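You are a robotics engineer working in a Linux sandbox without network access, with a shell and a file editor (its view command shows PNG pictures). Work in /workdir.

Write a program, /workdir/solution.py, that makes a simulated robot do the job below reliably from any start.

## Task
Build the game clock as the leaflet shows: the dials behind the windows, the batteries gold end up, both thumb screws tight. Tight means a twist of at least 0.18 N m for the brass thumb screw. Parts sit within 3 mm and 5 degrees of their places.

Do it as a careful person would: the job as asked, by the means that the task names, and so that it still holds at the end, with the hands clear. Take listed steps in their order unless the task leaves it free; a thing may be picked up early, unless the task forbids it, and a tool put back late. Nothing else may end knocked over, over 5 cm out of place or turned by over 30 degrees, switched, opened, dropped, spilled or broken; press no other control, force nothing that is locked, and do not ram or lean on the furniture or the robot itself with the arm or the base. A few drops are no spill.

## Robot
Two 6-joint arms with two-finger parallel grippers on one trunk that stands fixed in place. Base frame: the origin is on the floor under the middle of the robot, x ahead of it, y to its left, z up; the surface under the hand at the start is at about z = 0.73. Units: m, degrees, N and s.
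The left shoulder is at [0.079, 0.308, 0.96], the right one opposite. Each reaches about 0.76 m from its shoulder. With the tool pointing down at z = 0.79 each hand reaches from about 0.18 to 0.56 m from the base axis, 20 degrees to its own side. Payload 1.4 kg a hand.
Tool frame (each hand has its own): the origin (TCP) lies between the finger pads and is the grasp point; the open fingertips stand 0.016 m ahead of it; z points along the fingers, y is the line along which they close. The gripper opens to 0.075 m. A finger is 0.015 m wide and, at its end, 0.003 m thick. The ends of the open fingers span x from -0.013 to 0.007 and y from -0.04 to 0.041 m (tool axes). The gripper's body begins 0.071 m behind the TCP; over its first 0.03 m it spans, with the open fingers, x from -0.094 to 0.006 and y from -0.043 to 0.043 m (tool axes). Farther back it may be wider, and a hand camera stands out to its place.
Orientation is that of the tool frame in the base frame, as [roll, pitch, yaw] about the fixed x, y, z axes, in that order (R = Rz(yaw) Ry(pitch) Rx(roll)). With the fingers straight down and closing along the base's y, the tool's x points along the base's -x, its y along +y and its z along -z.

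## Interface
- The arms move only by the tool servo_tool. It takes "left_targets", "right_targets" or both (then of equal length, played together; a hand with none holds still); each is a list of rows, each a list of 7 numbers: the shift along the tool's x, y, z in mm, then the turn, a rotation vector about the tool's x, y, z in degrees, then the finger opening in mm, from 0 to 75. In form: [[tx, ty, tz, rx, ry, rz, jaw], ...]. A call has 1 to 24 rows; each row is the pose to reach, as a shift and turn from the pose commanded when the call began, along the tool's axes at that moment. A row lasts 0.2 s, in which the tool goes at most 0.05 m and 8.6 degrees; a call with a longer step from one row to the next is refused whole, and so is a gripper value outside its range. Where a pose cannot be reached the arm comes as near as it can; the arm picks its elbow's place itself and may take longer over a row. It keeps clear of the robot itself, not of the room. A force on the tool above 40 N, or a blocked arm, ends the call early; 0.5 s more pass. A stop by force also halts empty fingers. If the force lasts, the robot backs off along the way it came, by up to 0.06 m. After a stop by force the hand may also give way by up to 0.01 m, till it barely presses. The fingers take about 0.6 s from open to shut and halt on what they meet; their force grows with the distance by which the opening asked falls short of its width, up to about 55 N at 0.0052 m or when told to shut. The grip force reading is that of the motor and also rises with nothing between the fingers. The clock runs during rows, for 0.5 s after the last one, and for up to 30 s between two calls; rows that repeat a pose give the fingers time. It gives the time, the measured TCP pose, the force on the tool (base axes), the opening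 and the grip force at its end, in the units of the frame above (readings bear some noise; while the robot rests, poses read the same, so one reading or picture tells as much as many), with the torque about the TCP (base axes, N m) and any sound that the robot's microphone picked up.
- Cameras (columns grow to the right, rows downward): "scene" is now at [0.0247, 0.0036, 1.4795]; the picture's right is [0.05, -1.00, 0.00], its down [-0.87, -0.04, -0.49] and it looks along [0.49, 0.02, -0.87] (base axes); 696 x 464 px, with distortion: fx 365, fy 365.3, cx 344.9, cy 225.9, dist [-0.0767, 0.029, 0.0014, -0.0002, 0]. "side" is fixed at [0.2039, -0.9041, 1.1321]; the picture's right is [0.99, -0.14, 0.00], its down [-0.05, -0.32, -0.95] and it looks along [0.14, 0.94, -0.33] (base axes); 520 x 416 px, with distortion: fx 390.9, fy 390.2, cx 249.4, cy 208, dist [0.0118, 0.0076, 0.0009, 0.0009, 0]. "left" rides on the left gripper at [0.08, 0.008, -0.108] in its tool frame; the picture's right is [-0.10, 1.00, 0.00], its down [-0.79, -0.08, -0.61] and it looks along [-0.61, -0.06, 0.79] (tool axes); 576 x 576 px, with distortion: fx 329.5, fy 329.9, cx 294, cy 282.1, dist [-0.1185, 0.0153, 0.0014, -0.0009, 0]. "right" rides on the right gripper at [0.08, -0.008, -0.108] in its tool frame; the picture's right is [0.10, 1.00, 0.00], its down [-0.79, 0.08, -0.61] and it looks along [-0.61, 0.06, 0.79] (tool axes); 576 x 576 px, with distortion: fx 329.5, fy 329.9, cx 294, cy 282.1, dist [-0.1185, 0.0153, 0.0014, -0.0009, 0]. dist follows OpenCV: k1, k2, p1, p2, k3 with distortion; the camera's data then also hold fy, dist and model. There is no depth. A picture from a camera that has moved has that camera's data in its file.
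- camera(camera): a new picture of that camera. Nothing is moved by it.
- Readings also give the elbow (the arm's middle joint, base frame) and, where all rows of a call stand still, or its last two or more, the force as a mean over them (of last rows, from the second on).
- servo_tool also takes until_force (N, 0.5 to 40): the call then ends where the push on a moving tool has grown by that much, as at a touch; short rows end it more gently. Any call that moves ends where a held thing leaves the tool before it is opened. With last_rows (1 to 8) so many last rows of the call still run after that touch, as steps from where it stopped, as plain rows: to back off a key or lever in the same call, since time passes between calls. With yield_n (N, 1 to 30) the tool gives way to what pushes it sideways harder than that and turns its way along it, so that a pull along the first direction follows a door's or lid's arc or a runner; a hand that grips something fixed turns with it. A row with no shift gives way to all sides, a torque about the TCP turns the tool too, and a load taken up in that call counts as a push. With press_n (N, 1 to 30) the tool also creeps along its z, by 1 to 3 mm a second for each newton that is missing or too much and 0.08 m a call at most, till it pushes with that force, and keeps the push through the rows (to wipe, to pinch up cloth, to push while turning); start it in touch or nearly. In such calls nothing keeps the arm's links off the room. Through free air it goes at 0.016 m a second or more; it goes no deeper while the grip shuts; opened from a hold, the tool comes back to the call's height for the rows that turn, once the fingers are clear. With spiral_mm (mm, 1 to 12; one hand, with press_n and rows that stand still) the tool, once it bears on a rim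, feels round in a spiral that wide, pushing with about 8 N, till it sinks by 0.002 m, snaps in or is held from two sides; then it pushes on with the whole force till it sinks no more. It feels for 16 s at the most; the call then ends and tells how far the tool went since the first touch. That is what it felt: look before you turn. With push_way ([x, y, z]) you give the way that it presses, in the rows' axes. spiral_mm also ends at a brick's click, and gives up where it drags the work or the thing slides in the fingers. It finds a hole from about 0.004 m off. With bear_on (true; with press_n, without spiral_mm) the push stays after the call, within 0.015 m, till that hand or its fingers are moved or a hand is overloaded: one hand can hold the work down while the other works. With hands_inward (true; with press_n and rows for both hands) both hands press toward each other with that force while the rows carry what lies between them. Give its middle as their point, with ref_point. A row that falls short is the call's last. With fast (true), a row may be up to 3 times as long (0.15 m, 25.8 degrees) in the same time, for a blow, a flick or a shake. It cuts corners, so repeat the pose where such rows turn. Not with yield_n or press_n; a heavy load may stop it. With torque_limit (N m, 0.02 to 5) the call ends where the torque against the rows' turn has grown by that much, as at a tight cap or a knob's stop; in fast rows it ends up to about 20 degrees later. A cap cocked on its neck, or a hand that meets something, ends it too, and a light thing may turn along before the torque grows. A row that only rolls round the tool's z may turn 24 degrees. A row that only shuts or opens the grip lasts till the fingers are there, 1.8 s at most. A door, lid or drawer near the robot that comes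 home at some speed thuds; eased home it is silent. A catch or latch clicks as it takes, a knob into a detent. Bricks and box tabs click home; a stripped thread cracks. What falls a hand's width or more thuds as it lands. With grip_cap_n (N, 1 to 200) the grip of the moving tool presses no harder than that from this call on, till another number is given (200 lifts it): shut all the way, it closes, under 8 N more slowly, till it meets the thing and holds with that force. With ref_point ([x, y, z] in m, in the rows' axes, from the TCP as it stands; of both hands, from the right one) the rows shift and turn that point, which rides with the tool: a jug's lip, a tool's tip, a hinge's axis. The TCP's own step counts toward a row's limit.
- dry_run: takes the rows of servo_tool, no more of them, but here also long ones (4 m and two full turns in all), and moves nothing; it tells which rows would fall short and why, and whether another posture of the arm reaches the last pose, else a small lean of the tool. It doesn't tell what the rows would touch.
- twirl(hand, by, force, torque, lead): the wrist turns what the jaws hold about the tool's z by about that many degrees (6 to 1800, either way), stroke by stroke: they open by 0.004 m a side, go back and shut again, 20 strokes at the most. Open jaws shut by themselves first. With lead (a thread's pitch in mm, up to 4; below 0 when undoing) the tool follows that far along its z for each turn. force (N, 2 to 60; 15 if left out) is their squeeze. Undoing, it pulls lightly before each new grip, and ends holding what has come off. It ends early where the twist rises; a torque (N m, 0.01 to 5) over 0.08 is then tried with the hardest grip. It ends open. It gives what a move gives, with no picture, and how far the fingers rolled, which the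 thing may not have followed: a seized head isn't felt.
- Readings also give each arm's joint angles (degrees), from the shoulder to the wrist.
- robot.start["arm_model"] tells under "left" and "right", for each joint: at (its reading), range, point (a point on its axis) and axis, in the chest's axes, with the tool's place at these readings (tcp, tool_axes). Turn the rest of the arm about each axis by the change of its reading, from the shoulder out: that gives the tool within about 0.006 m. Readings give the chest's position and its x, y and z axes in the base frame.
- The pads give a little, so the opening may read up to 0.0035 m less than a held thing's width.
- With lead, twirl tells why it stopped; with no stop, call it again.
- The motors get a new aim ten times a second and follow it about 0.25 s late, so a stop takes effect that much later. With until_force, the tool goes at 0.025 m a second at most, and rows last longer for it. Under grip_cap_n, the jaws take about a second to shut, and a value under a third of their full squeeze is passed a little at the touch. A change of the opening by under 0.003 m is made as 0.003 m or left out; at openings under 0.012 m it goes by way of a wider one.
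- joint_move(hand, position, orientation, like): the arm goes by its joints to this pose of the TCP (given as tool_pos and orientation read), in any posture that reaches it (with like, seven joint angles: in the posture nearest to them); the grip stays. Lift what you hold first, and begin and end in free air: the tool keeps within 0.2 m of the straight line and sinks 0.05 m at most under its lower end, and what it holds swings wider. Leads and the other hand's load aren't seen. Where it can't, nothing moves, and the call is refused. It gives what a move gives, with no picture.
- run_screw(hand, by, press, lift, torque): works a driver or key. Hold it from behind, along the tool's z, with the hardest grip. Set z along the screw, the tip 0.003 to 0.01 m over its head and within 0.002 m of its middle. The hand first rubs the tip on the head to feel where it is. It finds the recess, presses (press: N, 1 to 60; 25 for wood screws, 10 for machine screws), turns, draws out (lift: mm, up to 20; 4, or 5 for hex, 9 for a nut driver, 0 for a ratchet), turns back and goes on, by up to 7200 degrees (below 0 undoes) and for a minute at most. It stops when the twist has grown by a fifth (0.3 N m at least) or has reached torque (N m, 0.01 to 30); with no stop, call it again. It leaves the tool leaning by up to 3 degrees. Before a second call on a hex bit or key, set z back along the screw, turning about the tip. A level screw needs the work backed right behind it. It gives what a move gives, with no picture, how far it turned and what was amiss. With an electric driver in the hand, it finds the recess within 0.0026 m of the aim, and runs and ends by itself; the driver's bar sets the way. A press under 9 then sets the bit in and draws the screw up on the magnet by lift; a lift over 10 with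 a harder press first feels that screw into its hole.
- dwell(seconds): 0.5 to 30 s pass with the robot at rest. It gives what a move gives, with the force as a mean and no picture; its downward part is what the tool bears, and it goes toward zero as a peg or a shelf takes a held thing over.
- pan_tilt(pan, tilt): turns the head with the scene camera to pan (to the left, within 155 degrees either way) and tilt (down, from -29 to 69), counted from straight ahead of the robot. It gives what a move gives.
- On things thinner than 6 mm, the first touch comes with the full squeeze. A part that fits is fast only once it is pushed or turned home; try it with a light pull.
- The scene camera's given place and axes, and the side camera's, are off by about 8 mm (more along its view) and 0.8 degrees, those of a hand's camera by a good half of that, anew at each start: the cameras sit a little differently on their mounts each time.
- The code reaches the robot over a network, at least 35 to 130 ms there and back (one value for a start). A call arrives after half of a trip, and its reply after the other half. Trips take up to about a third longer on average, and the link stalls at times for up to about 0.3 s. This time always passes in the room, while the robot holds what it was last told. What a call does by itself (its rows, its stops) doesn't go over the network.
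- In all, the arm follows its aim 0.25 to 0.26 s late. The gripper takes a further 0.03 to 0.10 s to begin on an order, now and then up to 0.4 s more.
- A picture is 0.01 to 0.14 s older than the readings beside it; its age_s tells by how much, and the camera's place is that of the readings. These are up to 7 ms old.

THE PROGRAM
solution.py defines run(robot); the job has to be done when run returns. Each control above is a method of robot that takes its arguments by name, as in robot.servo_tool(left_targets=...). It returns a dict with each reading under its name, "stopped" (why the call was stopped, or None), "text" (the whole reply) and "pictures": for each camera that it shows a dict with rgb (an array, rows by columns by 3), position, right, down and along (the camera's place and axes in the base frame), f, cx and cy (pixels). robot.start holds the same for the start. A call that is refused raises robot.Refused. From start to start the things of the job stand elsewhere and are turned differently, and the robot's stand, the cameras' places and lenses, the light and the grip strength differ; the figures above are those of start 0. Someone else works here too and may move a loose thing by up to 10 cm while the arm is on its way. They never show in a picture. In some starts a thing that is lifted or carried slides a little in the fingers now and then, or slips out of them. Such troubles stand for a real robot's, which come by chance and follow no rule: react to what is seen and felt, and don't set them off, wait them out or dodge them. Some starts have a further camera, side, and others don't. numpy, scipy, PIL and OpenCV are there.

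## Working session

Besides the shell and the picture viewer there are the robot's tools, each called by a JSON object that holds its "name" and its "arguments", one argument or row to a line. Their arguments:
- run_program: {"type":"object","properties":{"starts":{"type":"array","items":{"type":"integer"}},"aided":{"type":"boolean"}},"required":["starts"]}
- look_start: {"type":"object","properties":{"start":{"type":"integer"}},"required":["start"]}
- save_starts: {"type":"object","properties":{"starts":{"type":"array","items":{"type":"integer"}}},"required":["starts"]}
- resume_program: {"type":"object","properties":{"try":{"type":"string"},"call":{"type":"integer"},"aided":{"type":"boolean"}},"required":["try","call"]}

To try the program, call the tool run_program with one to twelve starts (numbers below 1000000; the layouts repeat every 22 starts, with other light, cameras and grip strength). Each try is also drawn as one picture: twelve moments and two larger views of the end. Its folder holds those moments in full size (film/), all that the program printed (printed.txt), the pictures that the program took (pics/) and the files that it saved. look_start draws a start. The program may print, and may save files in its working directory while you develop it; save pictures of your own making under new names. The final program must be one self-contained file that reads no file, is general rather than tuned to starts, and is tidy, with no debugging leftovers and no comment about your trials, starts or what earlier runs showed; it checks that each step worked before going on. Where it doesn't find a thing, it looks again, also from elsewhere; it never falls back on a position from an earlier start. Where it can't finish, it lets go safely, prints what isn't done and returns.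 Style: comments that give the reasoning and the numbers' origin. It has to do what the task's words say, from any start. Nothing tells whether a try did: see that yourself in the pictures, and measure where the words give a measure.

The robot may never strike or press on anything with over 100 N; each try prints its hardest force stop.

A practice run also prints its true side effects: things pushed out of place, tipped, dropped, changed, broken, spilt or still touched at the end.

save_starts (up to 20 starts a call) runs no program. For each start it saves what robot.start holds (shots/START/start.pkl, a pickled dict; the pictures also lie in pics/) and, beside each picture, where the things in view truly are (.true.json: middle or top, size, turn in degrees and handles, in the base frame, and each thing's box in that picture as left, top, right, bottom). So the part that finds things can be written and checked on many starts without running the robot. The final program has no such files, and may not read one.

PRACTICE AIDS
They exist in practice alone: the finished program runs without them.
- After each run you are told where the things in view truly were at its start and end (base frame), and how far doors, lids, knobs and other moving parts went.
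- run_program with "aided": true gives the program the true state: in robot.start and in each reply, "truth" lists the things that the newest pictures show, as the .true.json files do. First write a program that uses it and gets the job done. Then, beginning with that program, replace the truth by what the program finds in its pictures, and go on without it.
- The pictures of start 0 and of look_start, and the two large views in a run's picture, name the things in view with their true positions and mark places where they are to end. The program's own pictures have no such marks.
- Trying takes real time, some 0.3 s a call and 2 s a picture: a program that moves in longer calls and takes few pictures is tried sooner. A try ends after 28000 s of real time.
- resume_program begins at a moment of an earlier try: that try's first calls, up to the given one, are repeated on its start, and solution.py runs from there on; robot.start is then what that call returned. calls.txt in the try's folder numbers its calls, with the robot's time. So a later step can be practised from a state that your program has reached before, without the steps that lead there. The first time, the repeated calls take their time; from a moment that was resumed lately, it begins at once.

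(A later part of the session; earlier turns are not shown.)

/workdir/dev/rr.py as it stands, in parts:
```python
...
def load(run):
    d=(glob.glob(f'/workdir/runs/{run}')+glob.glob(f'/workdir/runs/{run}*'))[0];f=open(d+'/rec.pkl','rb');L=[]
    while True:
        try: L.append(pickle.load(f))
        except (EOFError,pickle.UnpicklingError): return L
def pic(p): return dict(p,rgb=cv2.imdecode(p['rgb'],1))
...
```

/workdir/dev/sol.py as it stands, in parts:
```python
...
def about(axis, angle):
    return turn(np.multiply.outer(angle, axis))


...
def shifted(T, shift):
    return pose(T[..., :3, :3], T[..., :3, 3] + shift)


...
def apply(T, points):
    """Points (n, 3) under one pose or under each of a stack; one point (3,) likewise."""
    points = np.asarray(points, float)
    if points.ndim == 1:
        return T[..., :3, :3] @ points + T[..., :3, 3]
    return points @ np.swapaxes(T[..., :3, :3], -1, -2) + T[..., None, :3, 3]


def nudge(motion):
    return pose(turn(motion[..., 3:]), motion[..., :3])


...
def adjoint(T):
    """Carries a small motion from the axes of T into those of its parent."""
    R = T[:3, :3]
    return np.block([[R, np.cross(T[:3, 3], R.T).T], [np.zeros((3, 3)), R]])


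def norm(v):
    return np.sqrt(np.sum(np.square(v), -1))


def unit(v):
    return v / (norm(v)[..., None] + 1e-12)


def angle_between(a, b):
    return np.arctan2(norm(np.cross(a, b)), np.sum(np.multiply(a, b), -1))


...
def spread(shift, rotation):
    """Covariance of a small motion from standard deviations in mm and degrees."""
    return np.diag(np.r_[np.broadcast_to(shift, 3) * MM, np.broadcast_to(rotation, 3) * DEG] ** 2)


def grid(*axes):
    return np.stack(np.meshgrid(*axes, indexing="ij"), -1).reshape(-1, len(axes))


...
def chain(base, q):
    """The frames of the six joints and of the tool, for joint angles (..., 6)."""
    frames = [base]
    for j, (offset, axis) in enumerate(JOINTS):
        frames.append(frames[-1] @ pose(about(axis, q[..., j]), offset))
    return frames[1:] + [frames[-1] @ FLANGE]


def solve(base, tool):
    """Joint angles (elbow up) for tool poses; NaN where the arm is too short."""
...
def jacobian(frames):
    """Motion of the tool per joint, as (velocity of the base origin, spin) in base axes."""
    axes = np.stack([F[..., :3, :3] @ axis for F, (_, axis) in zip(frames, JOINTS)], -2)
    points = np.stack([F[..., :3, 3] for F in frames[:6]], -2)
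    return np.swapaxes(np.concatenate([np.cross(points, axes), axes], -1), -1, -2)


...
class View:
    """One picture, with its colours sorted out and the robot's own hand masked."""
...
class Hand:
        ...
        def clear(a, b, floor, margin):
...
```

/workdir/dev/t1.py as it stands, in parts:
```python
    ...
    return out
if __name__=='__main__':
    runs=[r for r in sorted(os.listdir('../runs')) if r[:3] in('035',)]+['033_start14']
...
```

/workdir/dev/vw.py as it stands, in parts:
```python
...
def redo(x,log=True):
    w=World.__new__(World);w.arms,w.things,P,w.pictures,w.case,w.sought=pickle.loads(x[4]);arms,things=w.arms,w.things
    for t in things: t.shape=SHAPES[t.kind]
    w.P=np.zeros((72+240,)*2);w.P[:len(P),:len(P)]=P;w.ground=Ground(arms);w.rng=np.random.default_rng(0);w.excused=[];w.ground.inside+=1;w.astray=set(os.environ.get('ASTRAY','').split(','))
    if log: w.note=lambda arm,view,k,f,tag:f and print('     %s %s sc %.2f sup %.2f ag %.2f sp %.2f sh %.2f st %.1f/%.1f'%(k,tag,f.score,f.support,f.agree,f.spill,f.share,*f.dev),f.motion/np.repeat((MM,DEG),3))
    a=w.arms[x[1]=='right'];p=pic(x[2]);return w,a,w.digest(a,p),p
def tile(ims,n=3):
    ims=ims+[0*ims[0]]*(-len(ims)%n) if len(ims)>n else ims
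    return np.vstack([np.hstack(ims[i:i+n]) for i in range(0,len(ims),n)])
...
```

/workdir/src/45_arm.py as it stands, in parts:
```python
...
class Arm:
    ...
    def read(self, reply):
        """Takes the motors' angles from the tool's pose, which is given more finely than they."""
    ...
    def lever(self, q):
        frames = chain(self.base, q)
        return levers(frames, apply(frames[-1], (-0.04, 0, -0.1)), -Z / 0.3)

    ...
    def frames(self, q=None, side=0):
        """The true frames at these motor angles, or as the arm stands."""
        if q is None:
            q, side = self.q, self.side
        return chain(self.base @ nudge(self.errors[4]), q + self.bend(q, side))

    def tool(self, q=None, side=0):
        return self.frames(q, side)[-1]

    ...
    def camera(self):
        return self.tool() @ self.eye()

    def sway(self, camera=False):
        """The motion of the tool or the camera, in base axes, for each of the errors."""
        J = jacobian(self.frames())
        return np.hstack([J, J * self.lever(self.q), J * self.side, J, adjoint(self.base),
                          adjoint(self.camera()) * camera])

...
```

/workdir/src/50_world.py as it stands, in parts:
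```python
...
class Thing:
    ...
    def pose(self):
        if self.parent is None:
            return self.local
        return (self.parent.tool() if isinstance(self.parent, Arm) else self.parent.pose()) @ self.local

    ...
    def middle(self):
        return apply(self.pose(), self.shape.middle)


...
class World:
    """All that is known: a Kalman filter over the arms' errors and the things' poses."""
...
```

```bash
cd /workdir/dev; cat ../src/10_geometry.py | sed -n 1,75p; python - <<'E'
import pickle,json,glob
for s in (115,121,128,119,110):
    st=pickle.load(open(f'/workdir/shots/{s}/start.pkl','rb'))
    d=json.load(open(f'/workdir/shots/{s}/pics/000_scene.true.json'))
    print(s,st['chest position'],st['chest axes'],set(t['foot_top_z'][0] for t in d['things']))
E
```

```text
# ------------------------------------------------------------------------------- geometry
# A pose is a 4 x 4 matrix; a small motion is (shift, rotation vector). Most take stacks.

def turn(vector):
    vector = np.asarray(vector, float)
    return Rotation.from_rotvec(vector.reshape(-1, 3)).as_matrix().reshape(vector.shape + (3,))


def about(axis, angle):
    return turn(np.multiply.outer(angle, axis))


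def pose(R=np.eye(3), p=(0, 0, 0)):
    T = np.zeros(np.broadcast_shapes(np.shape(R)[:-2], np.shape(p)[:-1]) + (4, 4))
    T[..., :3, :3], T[..., :3, 3], T[..., 3, 3] = R, p, 1
    return T


def shifted(T, shift):
    return pose(T[..., :3, :3], T[..., :3, 3] + shift)


def inv(T):
    R = np.swapaxes(T[..., :3, :3], -1, -2)
    return pose(R, -(R @ T[..., :3, 3:])[..., 0])


def apply(T, points):
    """Points (n, 3) under one pose or under each of a stack; one point (3,) likewise."""
    points = np.asarray(points, float)
    if points.ndim == 1:
        return T[..., :3, :3] @ points + T[..., :3, 3]
    return points @ np.swapaxes(T[..., :3, :3], -1, -2) + T[..., None, :3, 3]


def nudge(motion):
    return pose(turn(motion[..., 3:]), motion[..., :3])


def gap(A, B):
    """The motion in A's axes that leads from A to B."""
    D = inv(A) @ B
    return np.concatenate([D[..., :3, 3], Rotation.from_matrix(D[..., :3, :3]).as_rotvec()], -1)


def adjoint(T):
    """Carries a small motion from the axes of T into those of its parent."""
    R = T[:3, :3]
    return np.block([[R, np.cross(T[:3, 3], R.T).T], [np.zeros((3, 3)), R]])


def norm(v):
    return np.sqrt(np.sum(np.square(v), -1))


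def unit(v):
    return v / (norm(v)[..., None] + 1e-12)


def angle_between(a, b):
    return np.arctan2(norm(np.cross(a, b)), np.sum(np.multiply(a, b), -1))


def swing(a, b):
    """The least rotation that takes direction a to direction b."""
    return about(unit(np.cross(a, b)), angle_between(a, b))


def spread(shift, rotation):
    """Covariance of a small motion from standard deviations in mm and degrees."""
    return np.diag(np.r_[np.broadcast_to(shift, 3) * MM, np.broadcast_to(rotation, 3) * DEG] ** 2)


def grid(*axes):
    return np.stack(np.meshgrid(*axes, indexing="ij"), -1).reshape(-1, len(axes))
115 [-0.0001, 0.0002, 0.96] [[1.0, 0.0, 0.0], [0.0, 1.0, 0.0], [0.0, 0.0, 1.0]] {0.73, 0.735, 0.719, 0.72}
121 [-0.0001, 0.0, 0.9601] [[1.0, 0.0, 0.0], [0.0, 1.0, 0.0], [0.0, 0.0, 1.0]] {0.73, 0.735, 0.72}
128 [0.0001, -0.0001, 0.96] [[1.0, 0.0, 0.0], [0.0, 1.0, 0.0], [0.0, 0.0, 1.0]] {0.73, 0.735, 0.717, 0.727}
119 [-0.0, -0.0, 0.96] [[1.0, 0.0, 0.0], [0.0, 1.0, 0.0], [0.0, 0.0, 1.0]] {0.73, 0.735, 0.727, 0.72}
110 [-0.0, -0.0001, 0.9601] [[1.0, 0.0, 0.0], [0.0, 1.0, 0.0], [0.0, 0.0, 1.0]] {0.73, 0.735, 0.72}
```

```bash
cd /workdir/dev; cat > extract.py <<'E'
"""camera-to-thing measurements of the survey looks -> /tmp/meas/run.pkl"""
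from vw import *
import json
os.makedirs('/tmp/meas',exist_ok=True)
M={'wooden clock case':'case','small parts holder':'holder','pane holder':'pane holder','wooden clock top':'top','clock movement':'movement','blue battery':'battery','black clock plunger':'black plunger','white clock plunger':'white plunger','rocker rest':'rocker rest','orange rocker bar':'rocker'}
def truth(s):
    seen={}
    for f in glob.glob(f'/workdir/shots/{s}/pics/*.true.json'):
        for t in json.load(open(f))['things']: seen[t['name'],tuple(t['centre'])]=t
    return [(M[k],np.array(c),t['yaw']) for (k,c),t in seen.items() if k in M]
for run in sys.argv[1:]:
    s=int(run.split('start')[1]);T=truth(s);A=load(run);L=[x for x in A if x[0]=='look']
    log=open(f'/workdir/runs/{run}/log.txt').read().splitlines()
    end=next(int(l.split('look ')[1].split()[0]) for l in log if l.startswith(('== moving','== the pane')))
    out=[];cur=[];acc=World.accept;al=View.align
    def accept(self,arm,thing,fit):
        ok=acc(self,arm,thing,fit)
        if ok and thing.parent is None and fit.score>.8 and fit.share>.6 and not fit.end_on:
            C=[(norm(thing.middle()-c),i) for i,(k,c,_) in enumerate(T) if k==thing.kind]
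            if C and min(C)[0]<.055 and angle_between(thing.pose()[:3,2],Z)<5*DEG: cur.append((min(C)[1],fit.pose,fit.matrix,fit.vector-fit.matrix@fit.motion,thing.pose()))
        return ok
    def align(self,marks,T0,*a):
        f=al(self,marks,T0,*a)
        if getattr(marks,'__name__','')=='finger_marks' and f and f[3]>.8: cur.append((-1,T0@nudge(f[0]),f[1],f[2]-f[1]@f[0],None))
        return f
    World.accept=accept;View.align=align
    for i,x in enumerate(L[:end]):
        w,a,v,p=redo(x,False)
        if cur: out.append(dict(i=i,arm=int(x[1]=='right'),q=a.q.copy(),side=a.side.copy(),cam=a.camera(),m=list(cur),age=p.get('age_s')))
        cur.clear()
    World.accept=acc;View.align=al
    pickle.dump((T,[(a.base,a.mount) for a in w.arms],out),open(f'/tmp/meas/{run}.pkl','wb'));print(run,end,len(out),sum(len(o['m']) for o in out),flush=True)
E
R=$(ls ../runs | grep -E "^036|^035"); A=$(echo "$R" | awk 'NR%2'); B=$(echo "$R" | awk 'NR%2==0'); 
(timeout 570 python extract.py $A > /tmp/b1.txt 2>&1 &  timeout 570 python extract.py $B > /tmp/b2.txt 2>&1; wait); cat /tmp/b1.txt /tmp/b2.txt | tr '\n' ';'
```

```text
035_start1 18 17 69;035_start12 18 17 69;035_start16 26 15 58;035_start18 23 19 71;035_start21 34 18 64;035_start5 18 18 52;036_start110 18 18 63;036_start114 22 17 63;036_start116 45 42 173;036_start119 14 13 39;036_start122 18 16 61;036_start124 18 17 72;035_start10 18 15 72;035_start14 18 16 61;035_start17 18 17 61;035_start20 14 11 59;035_start3 38 22 55;035_start8 37 27 79;036_start112 18 16 71;036_start115 69 53 149;036_start117 18 16 54;036_start121 22 21 57;036_start123 18 16 53;036_start128 18 16 55;
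```

```bash
cd /workdir/dev; cat > ba.py <<'E'
from rr import *
from types import SimpleNamespace as NS
def mkarm(base,mount):
    a=Arm.__new__(Arm);a.base,a.mount,a.errors=base,mount,Arm.USUAL.copy();return a
def white(Mx,v):
    floor=np.linalg.inv(np.linalg.inv(Mx+np.linalg.inv(spread(300,90)))+spread(.25,.08))
    m=np.linalg.solve(Mx+np.linalg.inv(spread(300,90)),v)
    return np.linalg.cholesky((floor+floor.T)/2).T,m
def linearise(run,drift=np.array([.25,.25,.25,.4,.4,.4])*DEG):
    T,bm,looks=pickle.load(open(f'/tmp/meas/{run}.pkl','rb'));arms=[mkarm(*x) for x in bm]
    ids=sorted({m[0] for o in looks for m in o['m'] if m[0]>=0});P={}
    for j in ids:
        E=next(m[4] for o in looks[::-1] for m in o['m'] if m[0]==j);k,c,yaw=T[j]
        E=pose(about(Z,np.arctan2(E[1,0],E[0,0])),(*E[:2,3],E[2,3] if k=='top' else TABLE));P[j]=shifted(E,(c-apply(E,SHAPES[k].middle))*(1,1,0))
    n0=72;n1=n0+6*len(ids);n=n1+6*len(looks);x=np.zeros(n)
    D=Arm.DOUBT.copy();D[18:24]=1e-9;D[24:27]=.015
    sd=np.r_[D,D,np.concatenate([np.r_[.7*MM,.7*MM,(.5 if T[j][0]=='top' else .15)*MM,.1*DEG,.1*DEG,(90 if T[j][0] in ROUND else 5)*DEG] for j in ids]),np.tile(drift,len(looks))]
    for it in range(7):
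        rows=[];rs=[];info=[]
        for li,o in enumerate(looks):
            a=arms[o['arm']];s=slice(36*o['arm'],36*o['arm']+36);a.errors=Arm.USUAL+x[s].reshape(6,6);a.errors[3]=x[n1+6*li:n1+6*li+6];a.q,a.side=o['q'],o['side']
            C=a.camera();S=a.sway(True)
            for j,F,Mx,v,_ in o['m']:
                W,m=white(Mx,v);H=np.zeros((6,n))
                if j<0:
                    pred=inv(a.eye());H[:,s]=adjoint(inv(a.tool()))@(a.sway()-S);G=np.zeros((6,6))
                else:
                    k=n0+6*ids.index(j);Tj=P[j]@nudge(x[k:k+6]);pred=inv(C)@Tj
                    g=gap(F,pred)
                    if T[j][0] in ROUND: F=F@pose(about(Z,g[5]))  if abs(g[5])>.05 else F
                    G=-adjoint(inv(Tj));H[:,s]=G@S;H[:,k:k+6]=np.eye(6);H[:,n1+6*li:n1+6*li+6]=G@S[:,18:24]
                g=gap(F,pred)
                if norm(g[3:])>.5: continue
                r=W@(m-g);wt=1 if it<2 else min(1,(4/max(norm(r),1e-9)))
                if it>3 and norm(r)>8: continue
                rows.append(wt*W@H);rs.append(wt*r);info.append((li,wt*W@G,j))
        A=np.vstack(rows);r=np.concatenate(rs)
        dx=np.linalg.solve(A.T@A+np.diag(sd**-2),A.T@r-x/sd**2)
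        if it<6: x=x+dx
    y=r+A@x
    for li,o in enumerate(looks):
        a=arms[o['arm']];a.errors=Arm.USUAL+x[36*o['arm']:36*o['arm']+36].reshape(6,6);a.errors[3]=0;a.q,a.side=o['q'],o['side']
        o['F']=a.frames();o['J']=jacobian(o['F']);o['C']=a.camera();o['lever']=a.lever(a.q);o['base']=a.base;o['drift']=x[n1+6*li:n1+6*li+6];del o['m']
    return NS(run=run,A=A,y=y,x=x,sd=sd,n0=n0,n1=n1,looks=looks,info=info,rms=np.sqrt(np.mean(r**2)))
if __name__=='__main__':
    R=[]
    for f in sorted(glob.glob('/tmp/meas/*.pkl')):
        b=linearise(os.path.basename(f)[:-4]);R.append(b)
        print(b.run,len(b.info),'rms %.2f'%b.rms,'drift',np.sqrt(np.mean([o['drift']**2 for o in b.looks],0))/DEG,'L',b.x[:6]/DEG,'R',b.x[36:42]/DEG)
    pickle.dump(R,open('/tmp/lin.pkl','wb'))
E
python ba.py
```

```text
035_start1 65 rms 0.75 drift [0.08 0.1  0.11 0.11 0.29 0.15] L [ 0.29 -0.27  0.33 -0.84 -0.92  0.88] R [ 0.69  0.16  0.14  0.61 -1.07 -3.85]
035_start10 68 rms 0.72 drift [0.09 0.13 0.08 0.1  0.22 0.08] L [-0.14  0.12 -0.06 -0.22  0.96  1.81] R [-0.55 -0.    0.13  1.06  0.92 -2.8 ]
035_start12 62 rms 0.77 drift [0.07 0.13 0.08 0.12 0.14 0.11] L [ 0.52  0.12  0.   -0.12 -2.42  0.74] R [ 0.01 -0.2   0.35 -1.41  0.14 -1.69]
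035_start14 55 rms 0.78 drift [0.06 0.13 0.09 0.14 0.34 0.14] L [-0.5   0.28 -0.11  1.26  2.25  0.25] R [-0.43 -0.17  0.34  1.81  1.49 -2.29]
035_start16 53 rms 0.97 drift [0.09 0.13 0.07 0.13 0.22 0.15] L [-0.08 -0.22 -0.27  0.76  0.23  2.11] R [-0.18  0.21  0.21  1.72  1.13  1.68]
035_start17 54 rms 0.66 drift [0.09 0.08 0.05 0.13 0.2  0.1 ] L [-0.7  -0.01 -0.03 -0.53  2.14 -2.56] R [ 0.56  0.03  0.12 -2.8  -2.12  1.66]
035_start18 69 rms 0.75 drift [0.09 0.08 0.05 0.11 0.16 0.11] L [-0.46 -0.55 -0.71  0.97  2.17 -2.52] R [ 0.44 -0.38  0.4  -4.62 -0.54  2.23]
035_start20 56 rms 0.78 drift [0.09 0.09 0.11 0.07 0.16 0.12] L [ 0.06 -0.08 -0.4  -2.39 -0.13 -0.66] R [ 0.65  0.07  0.34 -0.87 -2.67  0.85]
035_start21 59 rms 0.82 drift [0.09 0.12 0.08 0.16 0.17 0.11] L [ 0.62 -0.12 -0.09  1.95 -1.6   1.75] R [ 0.84 -0.4   0.    0.83  0.49 -3.37]
035_start3 52 rms 0.69 drift [0.1  0.13 0.08 0.18 0.2  0.11] L [-0.07 -0.27 -0.07  3.81 -0.82 -0.59] R [-0.45  0.17  0.12 -0.12 -0.04  3.39]
035_start5 41 rms 0.91 drift [0.1  0.18 0.09 0.21 0.19 0.13] L [ 0.92 -0.64  0.36  6.6  -2.41 -0.96] R [-0.47 -0.11 -0.04 -3.65  1.64 -1.43]
035_start8 75 rms 0.80 drift [0.1  0.14 0.09 0.18 0.25 0.17] L [-0.34 -0.75  0.8   0.93  0.65 -2.71] R [ 0.33  0.3  -0.52  3.51 -1.57  0.21]
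036_start110 60 rms 0.75 drift [0.11 0.11 0.11 0.16 0.18 0.14] L [ 0.17 -0.33 -0.03  0.18  0.42  0.96] R [-0.12 -0.32  0.14  2.74  0.21 -0.77]
036_start112 67 rms 0.74 drift [0.09 0.08 0.05 0.11 0.26 0.14] L [-0.94 -0.03  0.09 -1.65  3.25  0.94] R [-0.87  0.05 -0.24 -0.59  3.1  -2.55]
036_start114 50 rms 0.83 drift [0.09 0.1  0.06 0.09 0.21 0.13] L [ 0.43  0.09  0.02 -1.98  0.4  -2.09] R [-0.39 -0.35 -0.02  2.79  1.28 -0.39]
036_start115 117 rms 0.70 drift [0.08 0.08 0.07 0.17 0.13 0.14] L [ 0.58 -0.03 -0.07  7.   -2.14 -0.03] R [-0.59 -0.09 -0.4  -3.54  1.77 -1.36]
036_start116 140 rms 0.65 drift [0.12 0.08 0.06 0.09 0.15 0.13] L [ 0.37  0.11 -0.54  0.14 -0.95  1.72] R [-0.68  0.14  0.05  1.02  1.59 -3.26]
036_start117 51 rms 0.62 drift [0.09 0.08 0.05 0.08 0.16 0.12] L [-0.02 -0.34  0.02  1.54 -0.6  -0.75] R [ 0.48  0.04  0.11  1.38 -1.9  -0.46]
036_start119 39 rms 0.83 drift [0.1  0.13 0.08 0.16 0.27 0.1 ] L [ 0.21  0.13 -0.22 -1.51 -1.53 -0.74] R [-1.18  0.04  0.08 -1.6   2.25 -0.18]
036_start121 53 rms 0.83 drift [0.12 0.13 0.08 0.17 0.27 0.17] L [ 0.36 -0.34  0.12 -0.58 -1.05 -0.65] R [-0.03  0.37  0.23  0.85 -0.85 -0.47]
036_start122 57 rms 0.77 drift [0.07 0.09 0.09 0.15 0.14 0.17] L [ 0.72 -0.16  0.14 -0.22 -2.54  0.35] R [-0.38 -0.09 -0.36 -1.04  0.14 -1.3 ]
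036_start123 46 rms 0.84 drift [0.09 0.12 0.1  0.15 0.23 0.18] L [-0.15 -0.57 -0.27 -2.41  1.23  0.66] R [-0.3  -0.79  0.28  0.09 -1.79 -4.09]
036_start124 69 rms 0.70 drift [0.08 0.07 0.08 0.14 0.34 0.17] L [-0.41  0.02 -0.05  0.97  2.03  0.44] R [-0.59 -0.1   0.41  1.78  1.64 -1.6 ]
036_start128 48 rms 0.96 drift [0.15 0.11 0.07 0.14 0.15 0.21] L [-0.72 -0.74 -0.29  0.73  2.21 -1.79] R [ 0.38 -0.66  0.01 -3.82 -0.58  2.59]
```

```bash
cd /workdir/dev; cat > ml.py <<'E'
from rr import *
from types import SimpleNamespace as NS
from scipy.linalg import cho_factor,cho_solve
R=pickle.load(open('/tmp/lin.pkl','rb'))
def feat(b,f,per_arm=True):
    """f(look)-> twist (6,k)"""
    tw=[np.asarray(f(o)).reshape(6,-1) for o in b.looks];k=tw[0].shape[1];F=np.zeros((len(b.y),2*k))
    for n,(li,G,j) in enumerate(b.info):
        a=b.looks[li]['arm'];F[6*n:6*n+6,a*k:a*k+k]=G@tw[li]
    return F
def tie(ref):
    mid=pose(p=ref);fr=chain(np.eye(4),solve(np.eye(4),mid@pose(FLANGE[:3,:3])));mix=np.eye(36);mix[24:27,:6]=-(adjoint(inv(mid))@jacobian(fr))[:3];return mix
H0=dict(off=[.6,.5,.4,2.6,2,2],sag=[.01,.3,.3,.7,.9,1.5],play=[.08,.05,.05,.08,.1,.1],drift=[.12,.12,.12,.2,.2,.2],bt=[2,2,2],br=[.15,.15,.01],et=[5,5,5],er=[.5,.5,.5],ref=[.39,0,-.05])
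def cov(b,h):
    D=np.r_[np.r_[h['off'],h['sag'],h['play'],[0]*6]*DEG,np.array(h['bt'])*MM,np.array(h['br'])*DEG,np.array(h['et'])*MM,np.array(h['er'])*DEG]
    M=tie(h['ref'])*D;B=np.hstack([b.A[:,:36]@M,b.A[:,36:72]@M,b.A[:,72:b.n1]*b.sd[72:b.n1],b.A[:,b.n1:]*np.tile(h['drift'],len(b.looks))*DEG])
    return B@B.T+.8*np.eye(len(b.y))
def prep(h): return [cho_factor(cov(b,h),lower=True) for b in R]
def nll(C): return sum(.5*b.y@cho_solve(c,b.y)+np.log(np.diag(c[0])).sum() for b,c in zip(R,C))
def test(name,f,C,unit=DEG,sds=(.05,.1,.2,.5,1,2),mirror=False):
    St=[]
    for b,c in zip(R,C):
        F=feat(b,f)*unit;St.append((F.T@cho_solve(c,F),F.T@cho_solve(c,b.y)))
    k=len(St[0][1])//2;out=[]
    for j in range(k):
        I=[j,j+k];a=sum(M[np.ix_(I,I)].sum() for M,v in St);v_=sum(v[I].sum() for M,v in St)
        if a<1e-9: out.append('-');continue
        mean=v_/a;g=[sum(.5*(u:=v[I]-M[np.ix_(I,I)].sum(1)*mean)@np.linalg.solve(M[np.ix_(I,I)]+np.eye(2)/s**2,u)-.5*np.linalg.slogdet(np.eye(2)+M[np.ix_(I,I)]*s*s)[1] for M,v in St) for s in sds]
        out.append('m %.2f (%.0f) sd %s (%.0f)'%(mean,.5*v_**2/a,sds[np.argmax(g)],max(g)))
    print(name,' | '.join(out))
if __name__=='__main__':
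    C=prep(H0);print(nll(C))
    test('off',lambda o:o['J'],C)
    test('sag',lambda o:o['J']*o['lever'],C)
    test('play',lambda o:o['J']*o['side'],C,sds=(.02,.05,.1,.2))
    test('gain',lambda o:o['J']*o['q'],C)
    test('sin',lambda o:o['J']*np.sin(o['q']),C)
    test('cos',lambda o:o['J']*(np.cos(o['q'])-.8),C)
    test('sin2',lambda o:o['J']*np.sin(2*o['q']),C)
    test('cos2',lambda o:o['J']*(np.cos(2*o['q'])-.5),C)
    test('sgnlever',lambda o:o['J']*np.tanh(o['lever']/.03),C)
    for j in range(6):
        test('frame%d t'%j,lambda o:adjoint(o['F'][j])[:,:3],C,MM,(.3,.5,1,2,4))
        test('frame%d r'%j,lambda o:adjoint(o['F'][j])[:,3:],C)
    test('base t',lambda o:adjoint(o['base'])[:,:3],C,MM,(.3,.5,1,2,4));test('base r',lambda o:adjoint(o['base'])[:,3:],C)
    test('eye t',lambda o:adjoint(o['C'])[:,:3],C,MM,(.3,.5,1,2,4));test('eye r',lambda o:adjoint(o['C'])[:,3:],C)
E
time python ml.py
```

```text
9591.052762802883
off m 0.02 (0) sd 0.05 (-0) | m -0.18 (4) sd 0.05 (-0) | m -0.06 (0) sd 0.05 (-0) | m -0.03 (0) sd 0.05 (-0) | m 0.09 (0) sd 0.05 (-0) | m -0.48 (2) sd 0.05 (-0)
sag - | m -0.11 (2) sd 0.05 (-0) | m -0.05 (0) sd 0.05 (-0) | m 0.06 (0) sd 0.05 (-0) | m -0.29 (1) sd 0.05 (-0) | m 4.02 (1) sd 0.05 (-0)
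play m -0.01 (0) sd 0.02 (-1) | m -0.05 (8) sd 0.02 (-1) | m 0.01 (0) sd 0.02 (-0) | m -0.01 (0) sd 0.02 (-0) | m -0.01 (0) sd 0.02 (-0) | m -0.07 (5) sd 0.02 (-0)
gain m 0.00 (0) sd 0.05 (-1) | m -0.03 (0) sd 0.05 (-0) | m -0.06 (1) sd 0.05 (-0) | m 0.01 (0) sd 0.05 (-0) | m 0.10 (2) sd 0.05 (-0) | m -0.03 (3) sd 0.05 (-4)
sin m 0.00 (0) sd 0.05 (-1) | m -0.03 (0) sd 0.05 (-0) | m -0.05 (1) sd 0.05 (-0) | m -0.00 (0) sd 0.05 (-0) | m 0.10 (2) sd 0.05 (-0) | m -0.04 (3) sd 0.05 (-2)
cos m -0.02 (0) sd 0.05 (-0) | m -0.01 (0) sd 0.05 (-0) | m -0.30 (3) sd 0.1 (0) | m 0.05 (0) sd 0.05 (-0) | m -0.01 (0) sd 0.2 (0) | m -0.02 (0) sd 0.05 (-1)
sin2 m -0.00 (0) sd 0.05 (-2) | m -0.01 (0) sd 0.05 (-0) | m -0.02 (0) sd 0.05 (-1) | m -0.05 (0) sd 0.05 (-0) | m 0.04 (1) sd 0.05 (-0) | m -0.02 (0) sd 0.05 (-1)
cos2 m -0.01 (0) sd 0.05 (-2) | m -0.00 (0) sd 0.05 (-1) | m -0.09 (3) sd 0.05 (0) | m 0.01 (0) sd 0.05 (-1) | m -0.01 (0) sd 0.05 (0) | m -0.01 (0) sd 0.05 (-2)
sgnlever - | m -0.18 (4) sd 0.05 (-0) | m -0.06 (0) sd 0.05 (-0) | m 0.04 (2) sd 0.05 (-1) | m 0.05 (2) sd 0.05 (-0) | m 0.12 (1) sd 0.05 (-0)
frame0 t m -0.40 (2) sd 0.3 (-0) | m 0.44 (3) sd 0.3 (-0) | m 0.52 (1) sd 0.3 (-0)
frame0 r m -0.08 (2) sd 0.05 (-0) | m -0.17 (4) sd 0.05 (-0) | m 0.02 (0) sd 0.05 (-0)
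frame1 t m -0.42 (1) sd 0.3 (-0) | m 0.44 (3) sd 0.3 (-0) | m -0.42 (3) sd 0.3 (0)
frame1 r m -0.02 (0) sd 0.05 (-1) | m -0.18 (4) sd 0.05 (-0) | m 0.03 (1) sd 0.05 (-0)
frame2 t m -0.24 (1) sd 0.3 (-0) | m 0.44 (3) sd 0.3 (-0) | m 0.05 (0) sd 0.3 (-0)
frame2 r m 0.02 (0) sd 0.05 (-0) | m -0.06 (0) sd 0.05 (-0) | m 0.06 (2) sd 0.05 (-0)
frame3 t m -0.39 (3) sd 0.3 (-0) | m 0.44 (3) sd 0.3 (-0) | m 0.53 (2) sd 0.3 (-0)
frame3 r m 0.12 (2) sd 0.05 (-0) | m -0.03 (0) sd 0.05 (-0) | m -0.06 (1) sd 0.05 (-0)
frame4 t m -0.39 (3) sd 0.3 (-0) | m 0.43 (4) sd 0.3 (-0) | m 1.60 (37) sd 0.3 (-0)
frame4 r m 0.09 (0) sd 0.05 (-0) | m 0.01 (0) sd 0.05 (-1) | m -0.48 (2) sd 0.05 (-0)
frame5 t m 1.52 (97) sd 0.3 (-1) | m 0.16 (1) sd 0.3 (-2) | m 1.60 (37) sd 0.3 (-0)
frame5 r m 0.05 (1) sd 0.05 (-0) | m -0.27 (29) sd 0.05 (-0) | m -0.48 (2) sd 0.05 (-0)
base t m 0.35 (1) sd 0.3 (-0) | m 0.24 (0) sd 0.3 (-0) | m 0.52 (1) sd 0.3 (-0)
base r m -0.07 (2) sd 0.1 (1) | m -0.80 (233) sd 0.1 (1) | m 0.02 (0) sd 0.05 (-0)
eye t m 0.20 (2) sd 0.3 (-2) | m 1.21 (77) sd 0.3 (-1) | m 6.79 (137) sd 0.5 (0)
eye r m -0.20 (19) sd 0.05 (-0) | m 0.06 (1) sd 0.05 (-0) | m -0.01 (0) sd 0.05 (-0)
real	0m1.866s
user	0m1.723s
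sys	0m0.136s
```

```bash
cd /workdir/dev; cat > ml2.py <<'E'
from ml import *
import ml
from scipy.optimize import minimize
A0=Arm.__new__(Arm);A0.base=np.eye(4)
def Kof(h,m):
    c=np.array(h['c'])*(1,m,1);tips=pose(p=c+grid((-1,1),(-1,1),(-1,1))*h['s'])
    q=solve(np.eye(4),tips@pose(FLANGE[:3,:3]));J=jacobian(chain(np.eye(4),q))
    A=np.array([adjoint(inv(t))[:3] for t in tips])
    return -np.linalg.lstsq(np.vstack(A),np.vstack(A@np.concatenate([J,J*A0.lever(q)[:,None]],2)),rcond=None)[0]
H1=dict(off=[.6,.5,.4,2.6,2,2],sag=[.01,.3,.3,.7,.9,1.5],play=[.08,.05,.05,.08,.1,.1],drift=[.12,.12,.12,.2,.2,.2],bt=[2,2,2],br=[.15,.15,.15],et=[5,5,5],er=[.5,.5,.5],c=[.35,0,-.1],s=[.07,.1,.05],noise=[.9],
  msag=[0,.3,.1,2,2.4,0],mplay=[-.15,0,0,0,-.03,0])
def build(h):
    Ks=[Kof(h,m) for m in(1,-1)];C=[]
    D=np.r_[np.r_[h['off'],h['sag'],h['play'],[0]*6]*DEG,np.array(h['bt'])*MM,np.array(h['br'])*DEG,np.array(h['et'])*MM,np.array(h['er'])*DEG]
    for b in R:
        if not hasattr(b,'y0'): b.y0=b.y.copy()
        Bs=[];b.y=b.y0.copy()
        for a,K in enumerate(Ks):
            M=np.eye(36);M[24:30,:12]=K;A=b.A[:,36*a:36*a+36];Bs.append(A@M*D)
            mean=np.zeros(36);mean[6:12]=np.array(h['msag'])*DEG;mean[12:18]=np.array(h['mplay'])*DEG
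            b.y-=A@(M@mean-Arm.USUAL.ravel())
        for f,val in EXTRA: 
            if not hasattr(b,'cache'): b.cache={}
            if f not in b.cache: F=feat(b,f);k=F.shape[1]//2;b.cache[f]=F[:,:k]+F[:,k:]
            b.y-=b.cache[f]@val(h)
        B=np.hstack(Bs+[b.A[:,72:b.n1]*b.sd[72:b.n1],b.A[:,b.n1:]*np.tile(h['drift'],len(b.looks))*DEG])
        C.append(cho_factor(B@B.T+h['noise'][0]**2*np.eye(len(b.y)),lower=True))
    return C
EXTRA=[]
def cost(h):
    try: return nll(build(h))
    except Exception: return 1e9
def opt(h,keys,rounds=2):
    best=cost(h)
    for r in range(rounds):
        for k,step in keys:
            for i in range(len(h[k])):
                for sg in(1,-1):
                    moved=False
                    while True:
                        g={**h,k:list(h[k])};g[k][i]=g[k][i]*step**sg if step>1 else g[k][i]+sg*step/(1+r);c=cost(g)
                        if c<best-.3: best,h,moved=c,g,True
                        else: break
                    if moved: break
        print(round(best),{k:np.round(h[k],3).tolist() for k,_ in keys},flush=True)
    return h
def alltests(C):
    test('off',lambda o:o['J'],C);test('sag',lambda o:o['J']*o['lever'],C);test('play',lambda o:o['J']*o['side'],C,sds=(.02,.05,.1,.2));test('gain',lambda o:o['J']*o['q'],C)
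    for j in (0,3,4,5):
        test('frame%d t'%j,lambda o:adjoint(o['F'][j])[:,:3],C,MM,(.3,.5,1,2,4));test('frame%d r'%j,lambda o:adjoint(o['F'][j])[:,3:],C)
    test('base t',lambda o:adjoint(o['base'])[:,:3],C,MM,(.3,.5,1,2,4));test('base r',lambda o:adjoint(o['base'])[:,3:],C)
    test('eye t',lambda o:adjoint(o['C'])[:,:3],C,MM,(.3,.5,1,2,4));test('eye r',lambda o:adjoint(o['C'])[:,3:],C)
if __name__=='__main__':
    print(cost(H1));h=opt(H1,[('c',.03),('s',.02)],3);alltests(build(h));pickle.dump(h,open('/tmp/h.pkl','wb'))
E
time python ml2.py
```

```text
9308.465012842733
9306 {'c': [0.35, 0.0, -0.1], 's': [0.07, 0.1, 0.09]}
9304 {'c': [0.35, -0.015, -0.1], 's': [0.07, 0.1, 0.09]}
9304 {'c': [0.35, -0.015, -0.1], 's': [0.07, 0.1, 0.09]}
off m -0.01 (0) sd 0.05 (0) | m -0.08 (2) sd 0.05 (-0) | m -0.06 (1) sd 0.05 (-0) | m -0.01 (0) sd 0.05 (-0) | m -0.00 (0) sd 0.05 (-0) | m -0.56 (3) sd 0.05 (-0)
sag - | m -0.08 (6) sd 0.05 (-1) | m -0.10 (2) sd 0.05 (-0) | m 0.00 (0) sd 0.05 (-0) | m 0.70 (4) sd 0.05 (-0) | m 11.31 (4) sd 0.05 (-0)
play m 0.00 (0) sd 0.02 (-1) | m -0.05 (6) sd 0.02 (-1) | m 0.02 (1) sd 0.02 (-1) | m -0.00 (0) sd 0.02 (-0) | m -0.00 (0) sd 0.02 (-0) | m -0.06 (5) sd 0.02 (-0)
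gain m 0.02 (0) sd 0.05 (-1) | m -0.11 (5) sd 0.05 (-0) | m 0.01 (0) sd 0.05 (-0) | m 0.05 (0) sd 0.05 (-0) | m -0.10 (2) sd 0.05 (-0) | m -0.05 (7) sd 0.05 (-5)
frame0 t m -0.15 (0) sd 0.3 (-0) | m 0.44 (3) sd 0.5 (1) | m 0.30 (0) sd 0.3 (-0)
frame0 r m -0.10 (3) sd 0.05 (-0) | m -0.08 (2) sd 0.05 (-0) | m -0.01 (0) sd 0.05 (0)
frame3 t m 0.04 (0) sd 0.3 (-0) | m 0.44 (3) sd 0.5 (1) | m 0.41 (1) sd 0.3 (-0)
frame3 r m 0.06 (1) sd 0.1 (0) | m -0.01 (0) sd 0.05 (-0) | m -0.05 (1) sd 0.05 (-0)
frame4 t m 0.04 (0) sd 0.3 (-0) | m 0.40 (4) sd 0.3 (0) | m 1.43 (32) sd 0.3 (-1)
frame4 r m -0.00 (0) sd 0.05 (-0) | m 0.06 (2) sd 0.05 (-1) | m -0.56 (3) sd 0.05 (-0)
frame5 t m 1.42 (90) sd 0.3 (-1) | m 0.21 (2) sd 0.3 (-2) | m 1.43 (32) sd 0.3 (-1)
frame5 r m 0.06 (2) sd 0.05 (-1) | m -0.27 (29) sd 0.05 (-0) | m -0.56 (3) sd 0.05 (-0)
base t m 0.21 (0) sd 0.3 (-0) | m 0.41 (1) sd 0.3 (-0) | m 0.30 (0) sd 0.3 (-0)
base r m -0.08 (3) sd 0.1 (0) | m -0.15 (7) sd 0.05 (-0) | m -0.01 (0) sd 0.05 (0)
eye t m 0.24 (3) sd 0.3 (-2) | m 1.11 (70) sd 0.3 (-2) | m 6.84 (142) sd 0.5 (0)
eye r m -0.20 (18) sd 0.05 (-1) | m 0.07 (2) sd 0.05 (-0) | m -0.00 (0) sd 0.05 (-0)
real	0m3.530s
user	0m3.036s
sys	0m0.454s
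```

```bash
cd /workdir/dev; cat > ml3.py <<'E'
from ml2 import *
import ml2
h=pickle.load(open('/tmp/h.pkl','rb'));C=build(h)
def joint(C,fs):
    M=0;v=0
    for b,c in zip(R,C):
        F=np.hstack([f(b) for f in fs]);M=M+F.T@cho_solve(c,F);v=v+F.T@cho_solve(c,b.y)
    M=M+1e-3*np.eye(len(M));x=np.linalg.solve(M,v);print(np.round(x,2),'+-',np.round(np.sqrt(np.diag(np.linalg.inv(M))),2),'gain %.0f'%(x@v/2))
U=np.repeat((MM,DEG),3)
def both_(f,u,m=1):
    def g(b): F=feat(b,f);k=F.shape[1]//2;return (F[:,:k]+m*F[:,k:])*u
    return g
hand=both_(lambda o:adjoint(o['F'][6]),U)
eye=lambda b:(b.A[:,30:36]+b.A[:,66:72])*U
def gaugeonly(b):
    F=eye(b).copy()
    for n,(li,G,j) in enumerate(b.info):
        if j>=0: F[6*n:6*n+6]=0
    return F
joint(C,[hand]);joint(C,[eye]);joint(C,[gaugeonly]);joint(C,[hand,eye]);joint(C,[gaugeonly,eye]);joint(C,[gaugeonly,hand])
print(np.array([np.r_[b.x[30:36],b.x[66:72]]/np.tile(U,2) for b in R]).reshape(-1,6).mean(0),np.array([np.r_[b.x[30:36],b.x[66:72]]/np.tile(U,2) for b in R]).reshape(-1,6).std(0))
E
python ml3.py
```

```text
[-3.57  0.54  4.02 -0.03  0.21  0.52] +- [0.26 0.2  0.45 0.05 0.06 0.24] gain 153
[ 0.01 -0.69 -0.37  0.01  0.07 -0.06] +- [0.74 0.73 0.74 0.08 0.09 0.1 ] gain 1
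[ -0.29   0.13 -10.74  -0.09   0.05  -0.09] +- [0.73 0.35 0.82 0.11 0.33 0.35] gain 215
[-5.6   0.48  7.47  0.    0.16  0.84 -0.28 -0.1  -9.45 -0.13  0.22 -0.23] +- [0.39 0.2  0.67 0.09 0.1  0.53 1.04 0.79 1.04 0.12 0.35 0.37] gain 205
[ -1.11   0.12 -10.72  -0.09   0.26  -0.37   1.26   0.11  -0.06   0.03  -0.25   0.37] +- [0.85 0.35 0.82 0.11 0.35 0.38 0.88 0.73 0.74 0.08 0.16 0.19] gain 217
[ -0.37   0.48 -10.61  -0.07   0.04  -0.05  -0.34   0.27  -0.11  -0.02   0.01   0.51] +- [0.96 0.73 1.05 0.13 0.33 0.35 0.61 0.64 0.75 0.07 0.07 0.24] gain 217
[ 0.21 -0.38 -1.58  0.08 -0.01  0.01] [3.26 2.76 4.65 0.29 0.24 0.21]
```

```bash
cd /workdir/dev; cat > gauges.py <<'E'
from vw import *
out=[]
for run in sys.argv[2:]:
    L=looks(run);snap=[pickle.loads(x[4])[0] for x in L]
    for i,x in enumerate(L[:-1]):
        k=int(x[1]=='right');a=snap[i][k]
        if len(snap[i+1][k].gauged)>len(a.gauged):
            p=pic(x[2]);v=View(p,a.lens);T=inv(a.eye());f=v.align(a.finger_marks,T,spread(3,.3),np.random.default_rng(0))
            if not f: continue
            # eye error relative to the given mount
            F=T@nudge(f[0]);M=f[1];vec=f[2]-M@f[0];T0=inv(a.mount);g=gap(F,T0);H=-adjoint(a.mount)
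            I=H.T@M@H+np.linalg.inv(spread(50,.3));e=np.linalg.solve(I,H.T@(vec-M@g));sd=np.sqrt(np.diag(np.linalg.inv(I)))
            out.append((run,k,a.width,e,sd))
pickle.dump(out,open(f'/tmp/g{sys.argv[1]}.pkl','wb'))
E
R=$(ls ../runs | grep -E "^036|^035"); A=$(echo "$R" | awk 'NR%2'); B=$(echo "$R" | awk 'NR%2==0'); 
(python gauges.py 1 $A &  python gauges.py 2 $B ; wait); python - <<'E'
import pickle,numpy as np
np.set_printoptions(precision=1,suppress=True)
G=pickle.load(open('/tmp/g1.pkl','rb'))+pickle.load(open('/tmp/g2.pkl','rb'))
ref={}
for r,k,w,e,sd in G:
    if w>.045: ref.setdefault((r,k),[]).append(e[:3])
for lo,hi in((-1,.003),(.003,.02),(.02,.03),(.03,.045),(.045,.06),(.06,.1)):
    S=[g for g in G if lo<g[2]<=hi]
    if not S: continue
    E=np.array([g[3][:3] for g in S])*1e3;D=np.array([g[3][:3]-np.mean(ref[g[:2]],0) for g in S if g[:2] in ref])*1e3
    print(lo,hi,len(S),'mean',E.mean(0),'sd',E.std(0),'claimed',np.mean([g[4][:3] for g in S],0)*1e3,'vs wide',len(D),D.mean(0),D.std(0))
E
```

```text
-1 0.003 82 mean [  0.4   0.7 -12. ] sd [3.7 3.3 5.5] claimed [0.7 1.2 6.7] vs wide 0 nan nan
0.03 0.045 2 mean [0.5 2.  6.1] sd [0.2 0.3 0.3] claimed [0.7 0.8 0.6] vs wide 0 nan nan<stdin>:11: RuntimeWarning: Mean of empty slice.
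numpy/_core/_methods.py:144: RuntimeWarning: invalid value encountered in scalar divide
  ret = ret.dtype.type(ret / rcount)
numpy/_core/_methods.py:222: RuntimeWarning: Degrees of freedom <= 0 for slice
  ret = _var(a, axis=axis, dtype=dtype, out=out, ddof=ddof,
numpy/_core/_methods.py:180: RuntimeWarning: invalid value encountered in divide
  arrmean = um.true_divide(arrmean, div, out=arrmean,
numpy/_core/_methods.py:214: RuntimeWarning: invalid value encountered in scalar divide
  ret = ret.dtype.type(ret / rcount)
```

```bash
cd /workdir/dev; python - <<'E'
s=open('ba.py').read()
s=s.replace("W,m=white(Mx,v);H=np.zeros((6,n))","W,m=white(Mx,v,0 if j>=0 else np.outer(*[np.r_[unit(16*MM*Z-inv(F)[:3,3])*.05,0,0,0]]*2));H=np.zeros((6,n))").replace("def white(Mx,v):","def white(Mx,v,N):").replace("+spread(.25,.08))","+spread(.25,.08)+N)")
open('ba.py','w').write(s)
E
python ba.py > /dev/null; cat > ml4.py <<'E'
from ml2 import *
h=pickle.load(open('/tmp/h.pkl','rb'));print(cost(h))
h=opt(h,[('noise',1.1),('drift',1.2),('bt',1.5),('br',1.5),('off',1.25),('sag',1.4),('play',1.4),('et',1.2),('er',1.25),('msag',.1),('mplay',.03),('c',.02),('s',.02)],3)
alltests(build(h));pickle.dump(h,open('/tmp/h2.pkl','wb'))
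E
time python ml4.py
```

```text
9069.574169349477
8449 {'noise': [0.9], 'drift': [0.019, 0.04, 0.028, 0.08, 0.067, 0.056], 'bt': [0.395, 1.333, 0.889], 'br': [0.225, 0.15, 0.15], 'off': [0.6, 0.5, 0.5, 2.6, 1.6, 2.0], 'sag': [0.01, 0.153, 0.153, 0.5, 0.643, 1.5], 'play': [0.015, 0.05, 0.013, 0.029, 0.019, 0.051], 'et': [3.472, 2.894, 6.0], 'er': [0.256, 0.32, 0.32], 'msag': [0.0, 0.3, 0.0, 1.9, 2.7, 0.0], 'mplay': [-0.15, -0.03, 0.0, 0.0, -0.03, -0.06], 'c': [0.35, -0.015, -0.12], 's': [0.07, 0.1, 0.05]}
8407 {'noise': [0.9], 'drift': [0.033, 0.048, 0.019, 0.096, 0.067, 0.047], 'bt': [0.395, 1.333, 0.889], 'br': [0.225, 0.15, 0.15], 'off': [0.6, 0.4, 0.5, 2.6, 1.6, 2.0], 'sag': [0.01, 0.109, 0.109, 0.5, 0.643, 1.5], 'play': [0.008, 0.013, 0.009, 0.029, 0.019, 0.013], 'et': [3.472, 2.894, 6.0], 'er': [0.256, 0.32, 0.32], 'msag': [0.0, 0.35, -0.05, 1.9, 2.7, 0.0], 'mplay': [-0.15, -0.045, 0.0, -0.015, -0.03, -0.045], 'c': [0.37, -0.015, -0.12], 's': [0.07, 0.1, 0.05]}
8403 {'noise': [0.9], 'drift': [0.033, 0.048, 0.016, 0.096, 0.067, 0.047], 'bt': [0.263, 1.333, 0.889], 'br': [0.225, 0.1, 0.15], 'off': [0.6, 0.32, 0.5, 2.6, 1.6, 2.0], 'sag': [0.01, 0.109, 0.109, 0.5, 0.643, 1.5], 'play': [0.008, 0.013, 0.009, 0.029, 0.019, 0.013], 'et': [3.472, 2.894, 6.0], 'er': [0.256, 0.32, 0.32], 'msag': [0.0, 0.383, -0.083, 1.9, 2.7, 0.0], 'mplay': [-0.15, -0.045, 0.0, -0.015, -0.03, -0.045], 'c': [0.37, -0.015, -0.12], 's': [0.077, 0.1, 0.05]}
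off m 0.00 (0) sd 0.1 (1) | m -0.08 (5) sd 0.05 (-0) | m -0.02 (1) sd 0.05 (-1) | m 0.01 (0) sd 0.05 (-0) | m 0.05 (0) sd 0.05 (-0) | m -0.55 (4) sd 0.5 (0)
sag - | m -0.04 (5) sd 0.05 (-0) | m -0.04 (2) sd 0.05 (-1) | m -0.09 (0) sd 0.05 (0) | m 0.01 (0) sd 0.05 (-0) | m 3.26 (2) sd 0.05 (-0)
play m -0.00 (0) sd 0.02 (-3) | m 0.00 (0) sd 0.02 (-2) | m -0.00 (0) sd 0.02 (-2) | m -0.00 (0) sd 0.02 (-1) | m -0.00 (0) sd 0.02 (-1) | m -0.00 (0) sd 0.02 (-2)
gain m 0.02 (1) sd 0.05 (-2) | m -0.03 (2) sd 0.05 (1) | m -0.00 (0) sd 0.05 (1) | m -0.02 (0) sd 0.05 (-1) | m 0.02 (0) sd 0.05 (-0) | m -0.00 (1) sd 0.05 (-7)
frame0 t m -0.08 (0) sd 0.3 (-1) | m 0.50 (11) sd 1 (12) | m 0.97 (14) sd 0.3 (-1)
frame0 r m -0.04 (2) sd 0.05 (1) | m -0.08 (6) sd 0.05 (-1) | m 0.00 (0) sd 0.1 (1)
frame3 t m 0.01 (0) sd 0.3 (-1) | m 0.50 (11) sd 1 (12) | m 0.89 (16) sd 0.3 (-1)
frame3 r m 0.15 (5) sd 0.2 (4) | m 0.01 (0) sd 0.05 (-0) | m -0.03 (1) sd 0.05 (-1)
frame4 t m 0.01 (0) sd 0.3 (-1) | m 0.45 (13) sd 0.5 (6) | m 0.96 (31) sd 0.3 (-1)
frame4 r m 0.05 (0) sd 0.05 (-0) | m -0.00 (0) sd 0.05 (-0) | m -0.55 (4) sd 0.5 (0)
frame5 t m 0.63 (31) sd 0.3 (-1) | m 0.25 (7) sd 0.3 (-2) | m 0.96 (31) sd 0.3 (-1)
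frame5 r m 0.07 (6) sd 0.05 (-0) | m -0.14 (20) sd 0.05 (-1) | m -0.55 (4) sd 0.5 (0)
base t m 0.03 (0) sd 0.3 (-1) | m 0.39 (2) sd 0.3 (-0) | m 0.97 (14) sd 0.3 (-1)
base r m -0.06 (2) sd 0.05 (-0) | m -0.10 (9) sd 0.05 (-1) | m 0.00 (0) sd 0.1 (1)
eye t m 0.26 (8) sd 0.3 (-2) | m 0.53 (30) sd 0.3 (-2) | m 2.79 (12) sd 1 (0)
eye r m -0.13 (21) sd 0.05 (-1) | m 0.08 (6) sd 0.05 (-0) | m -0.05 (0) sd 0.05 (-0)
real	0m31.750s
user	0m27.998s
sys	0m3.505s
```

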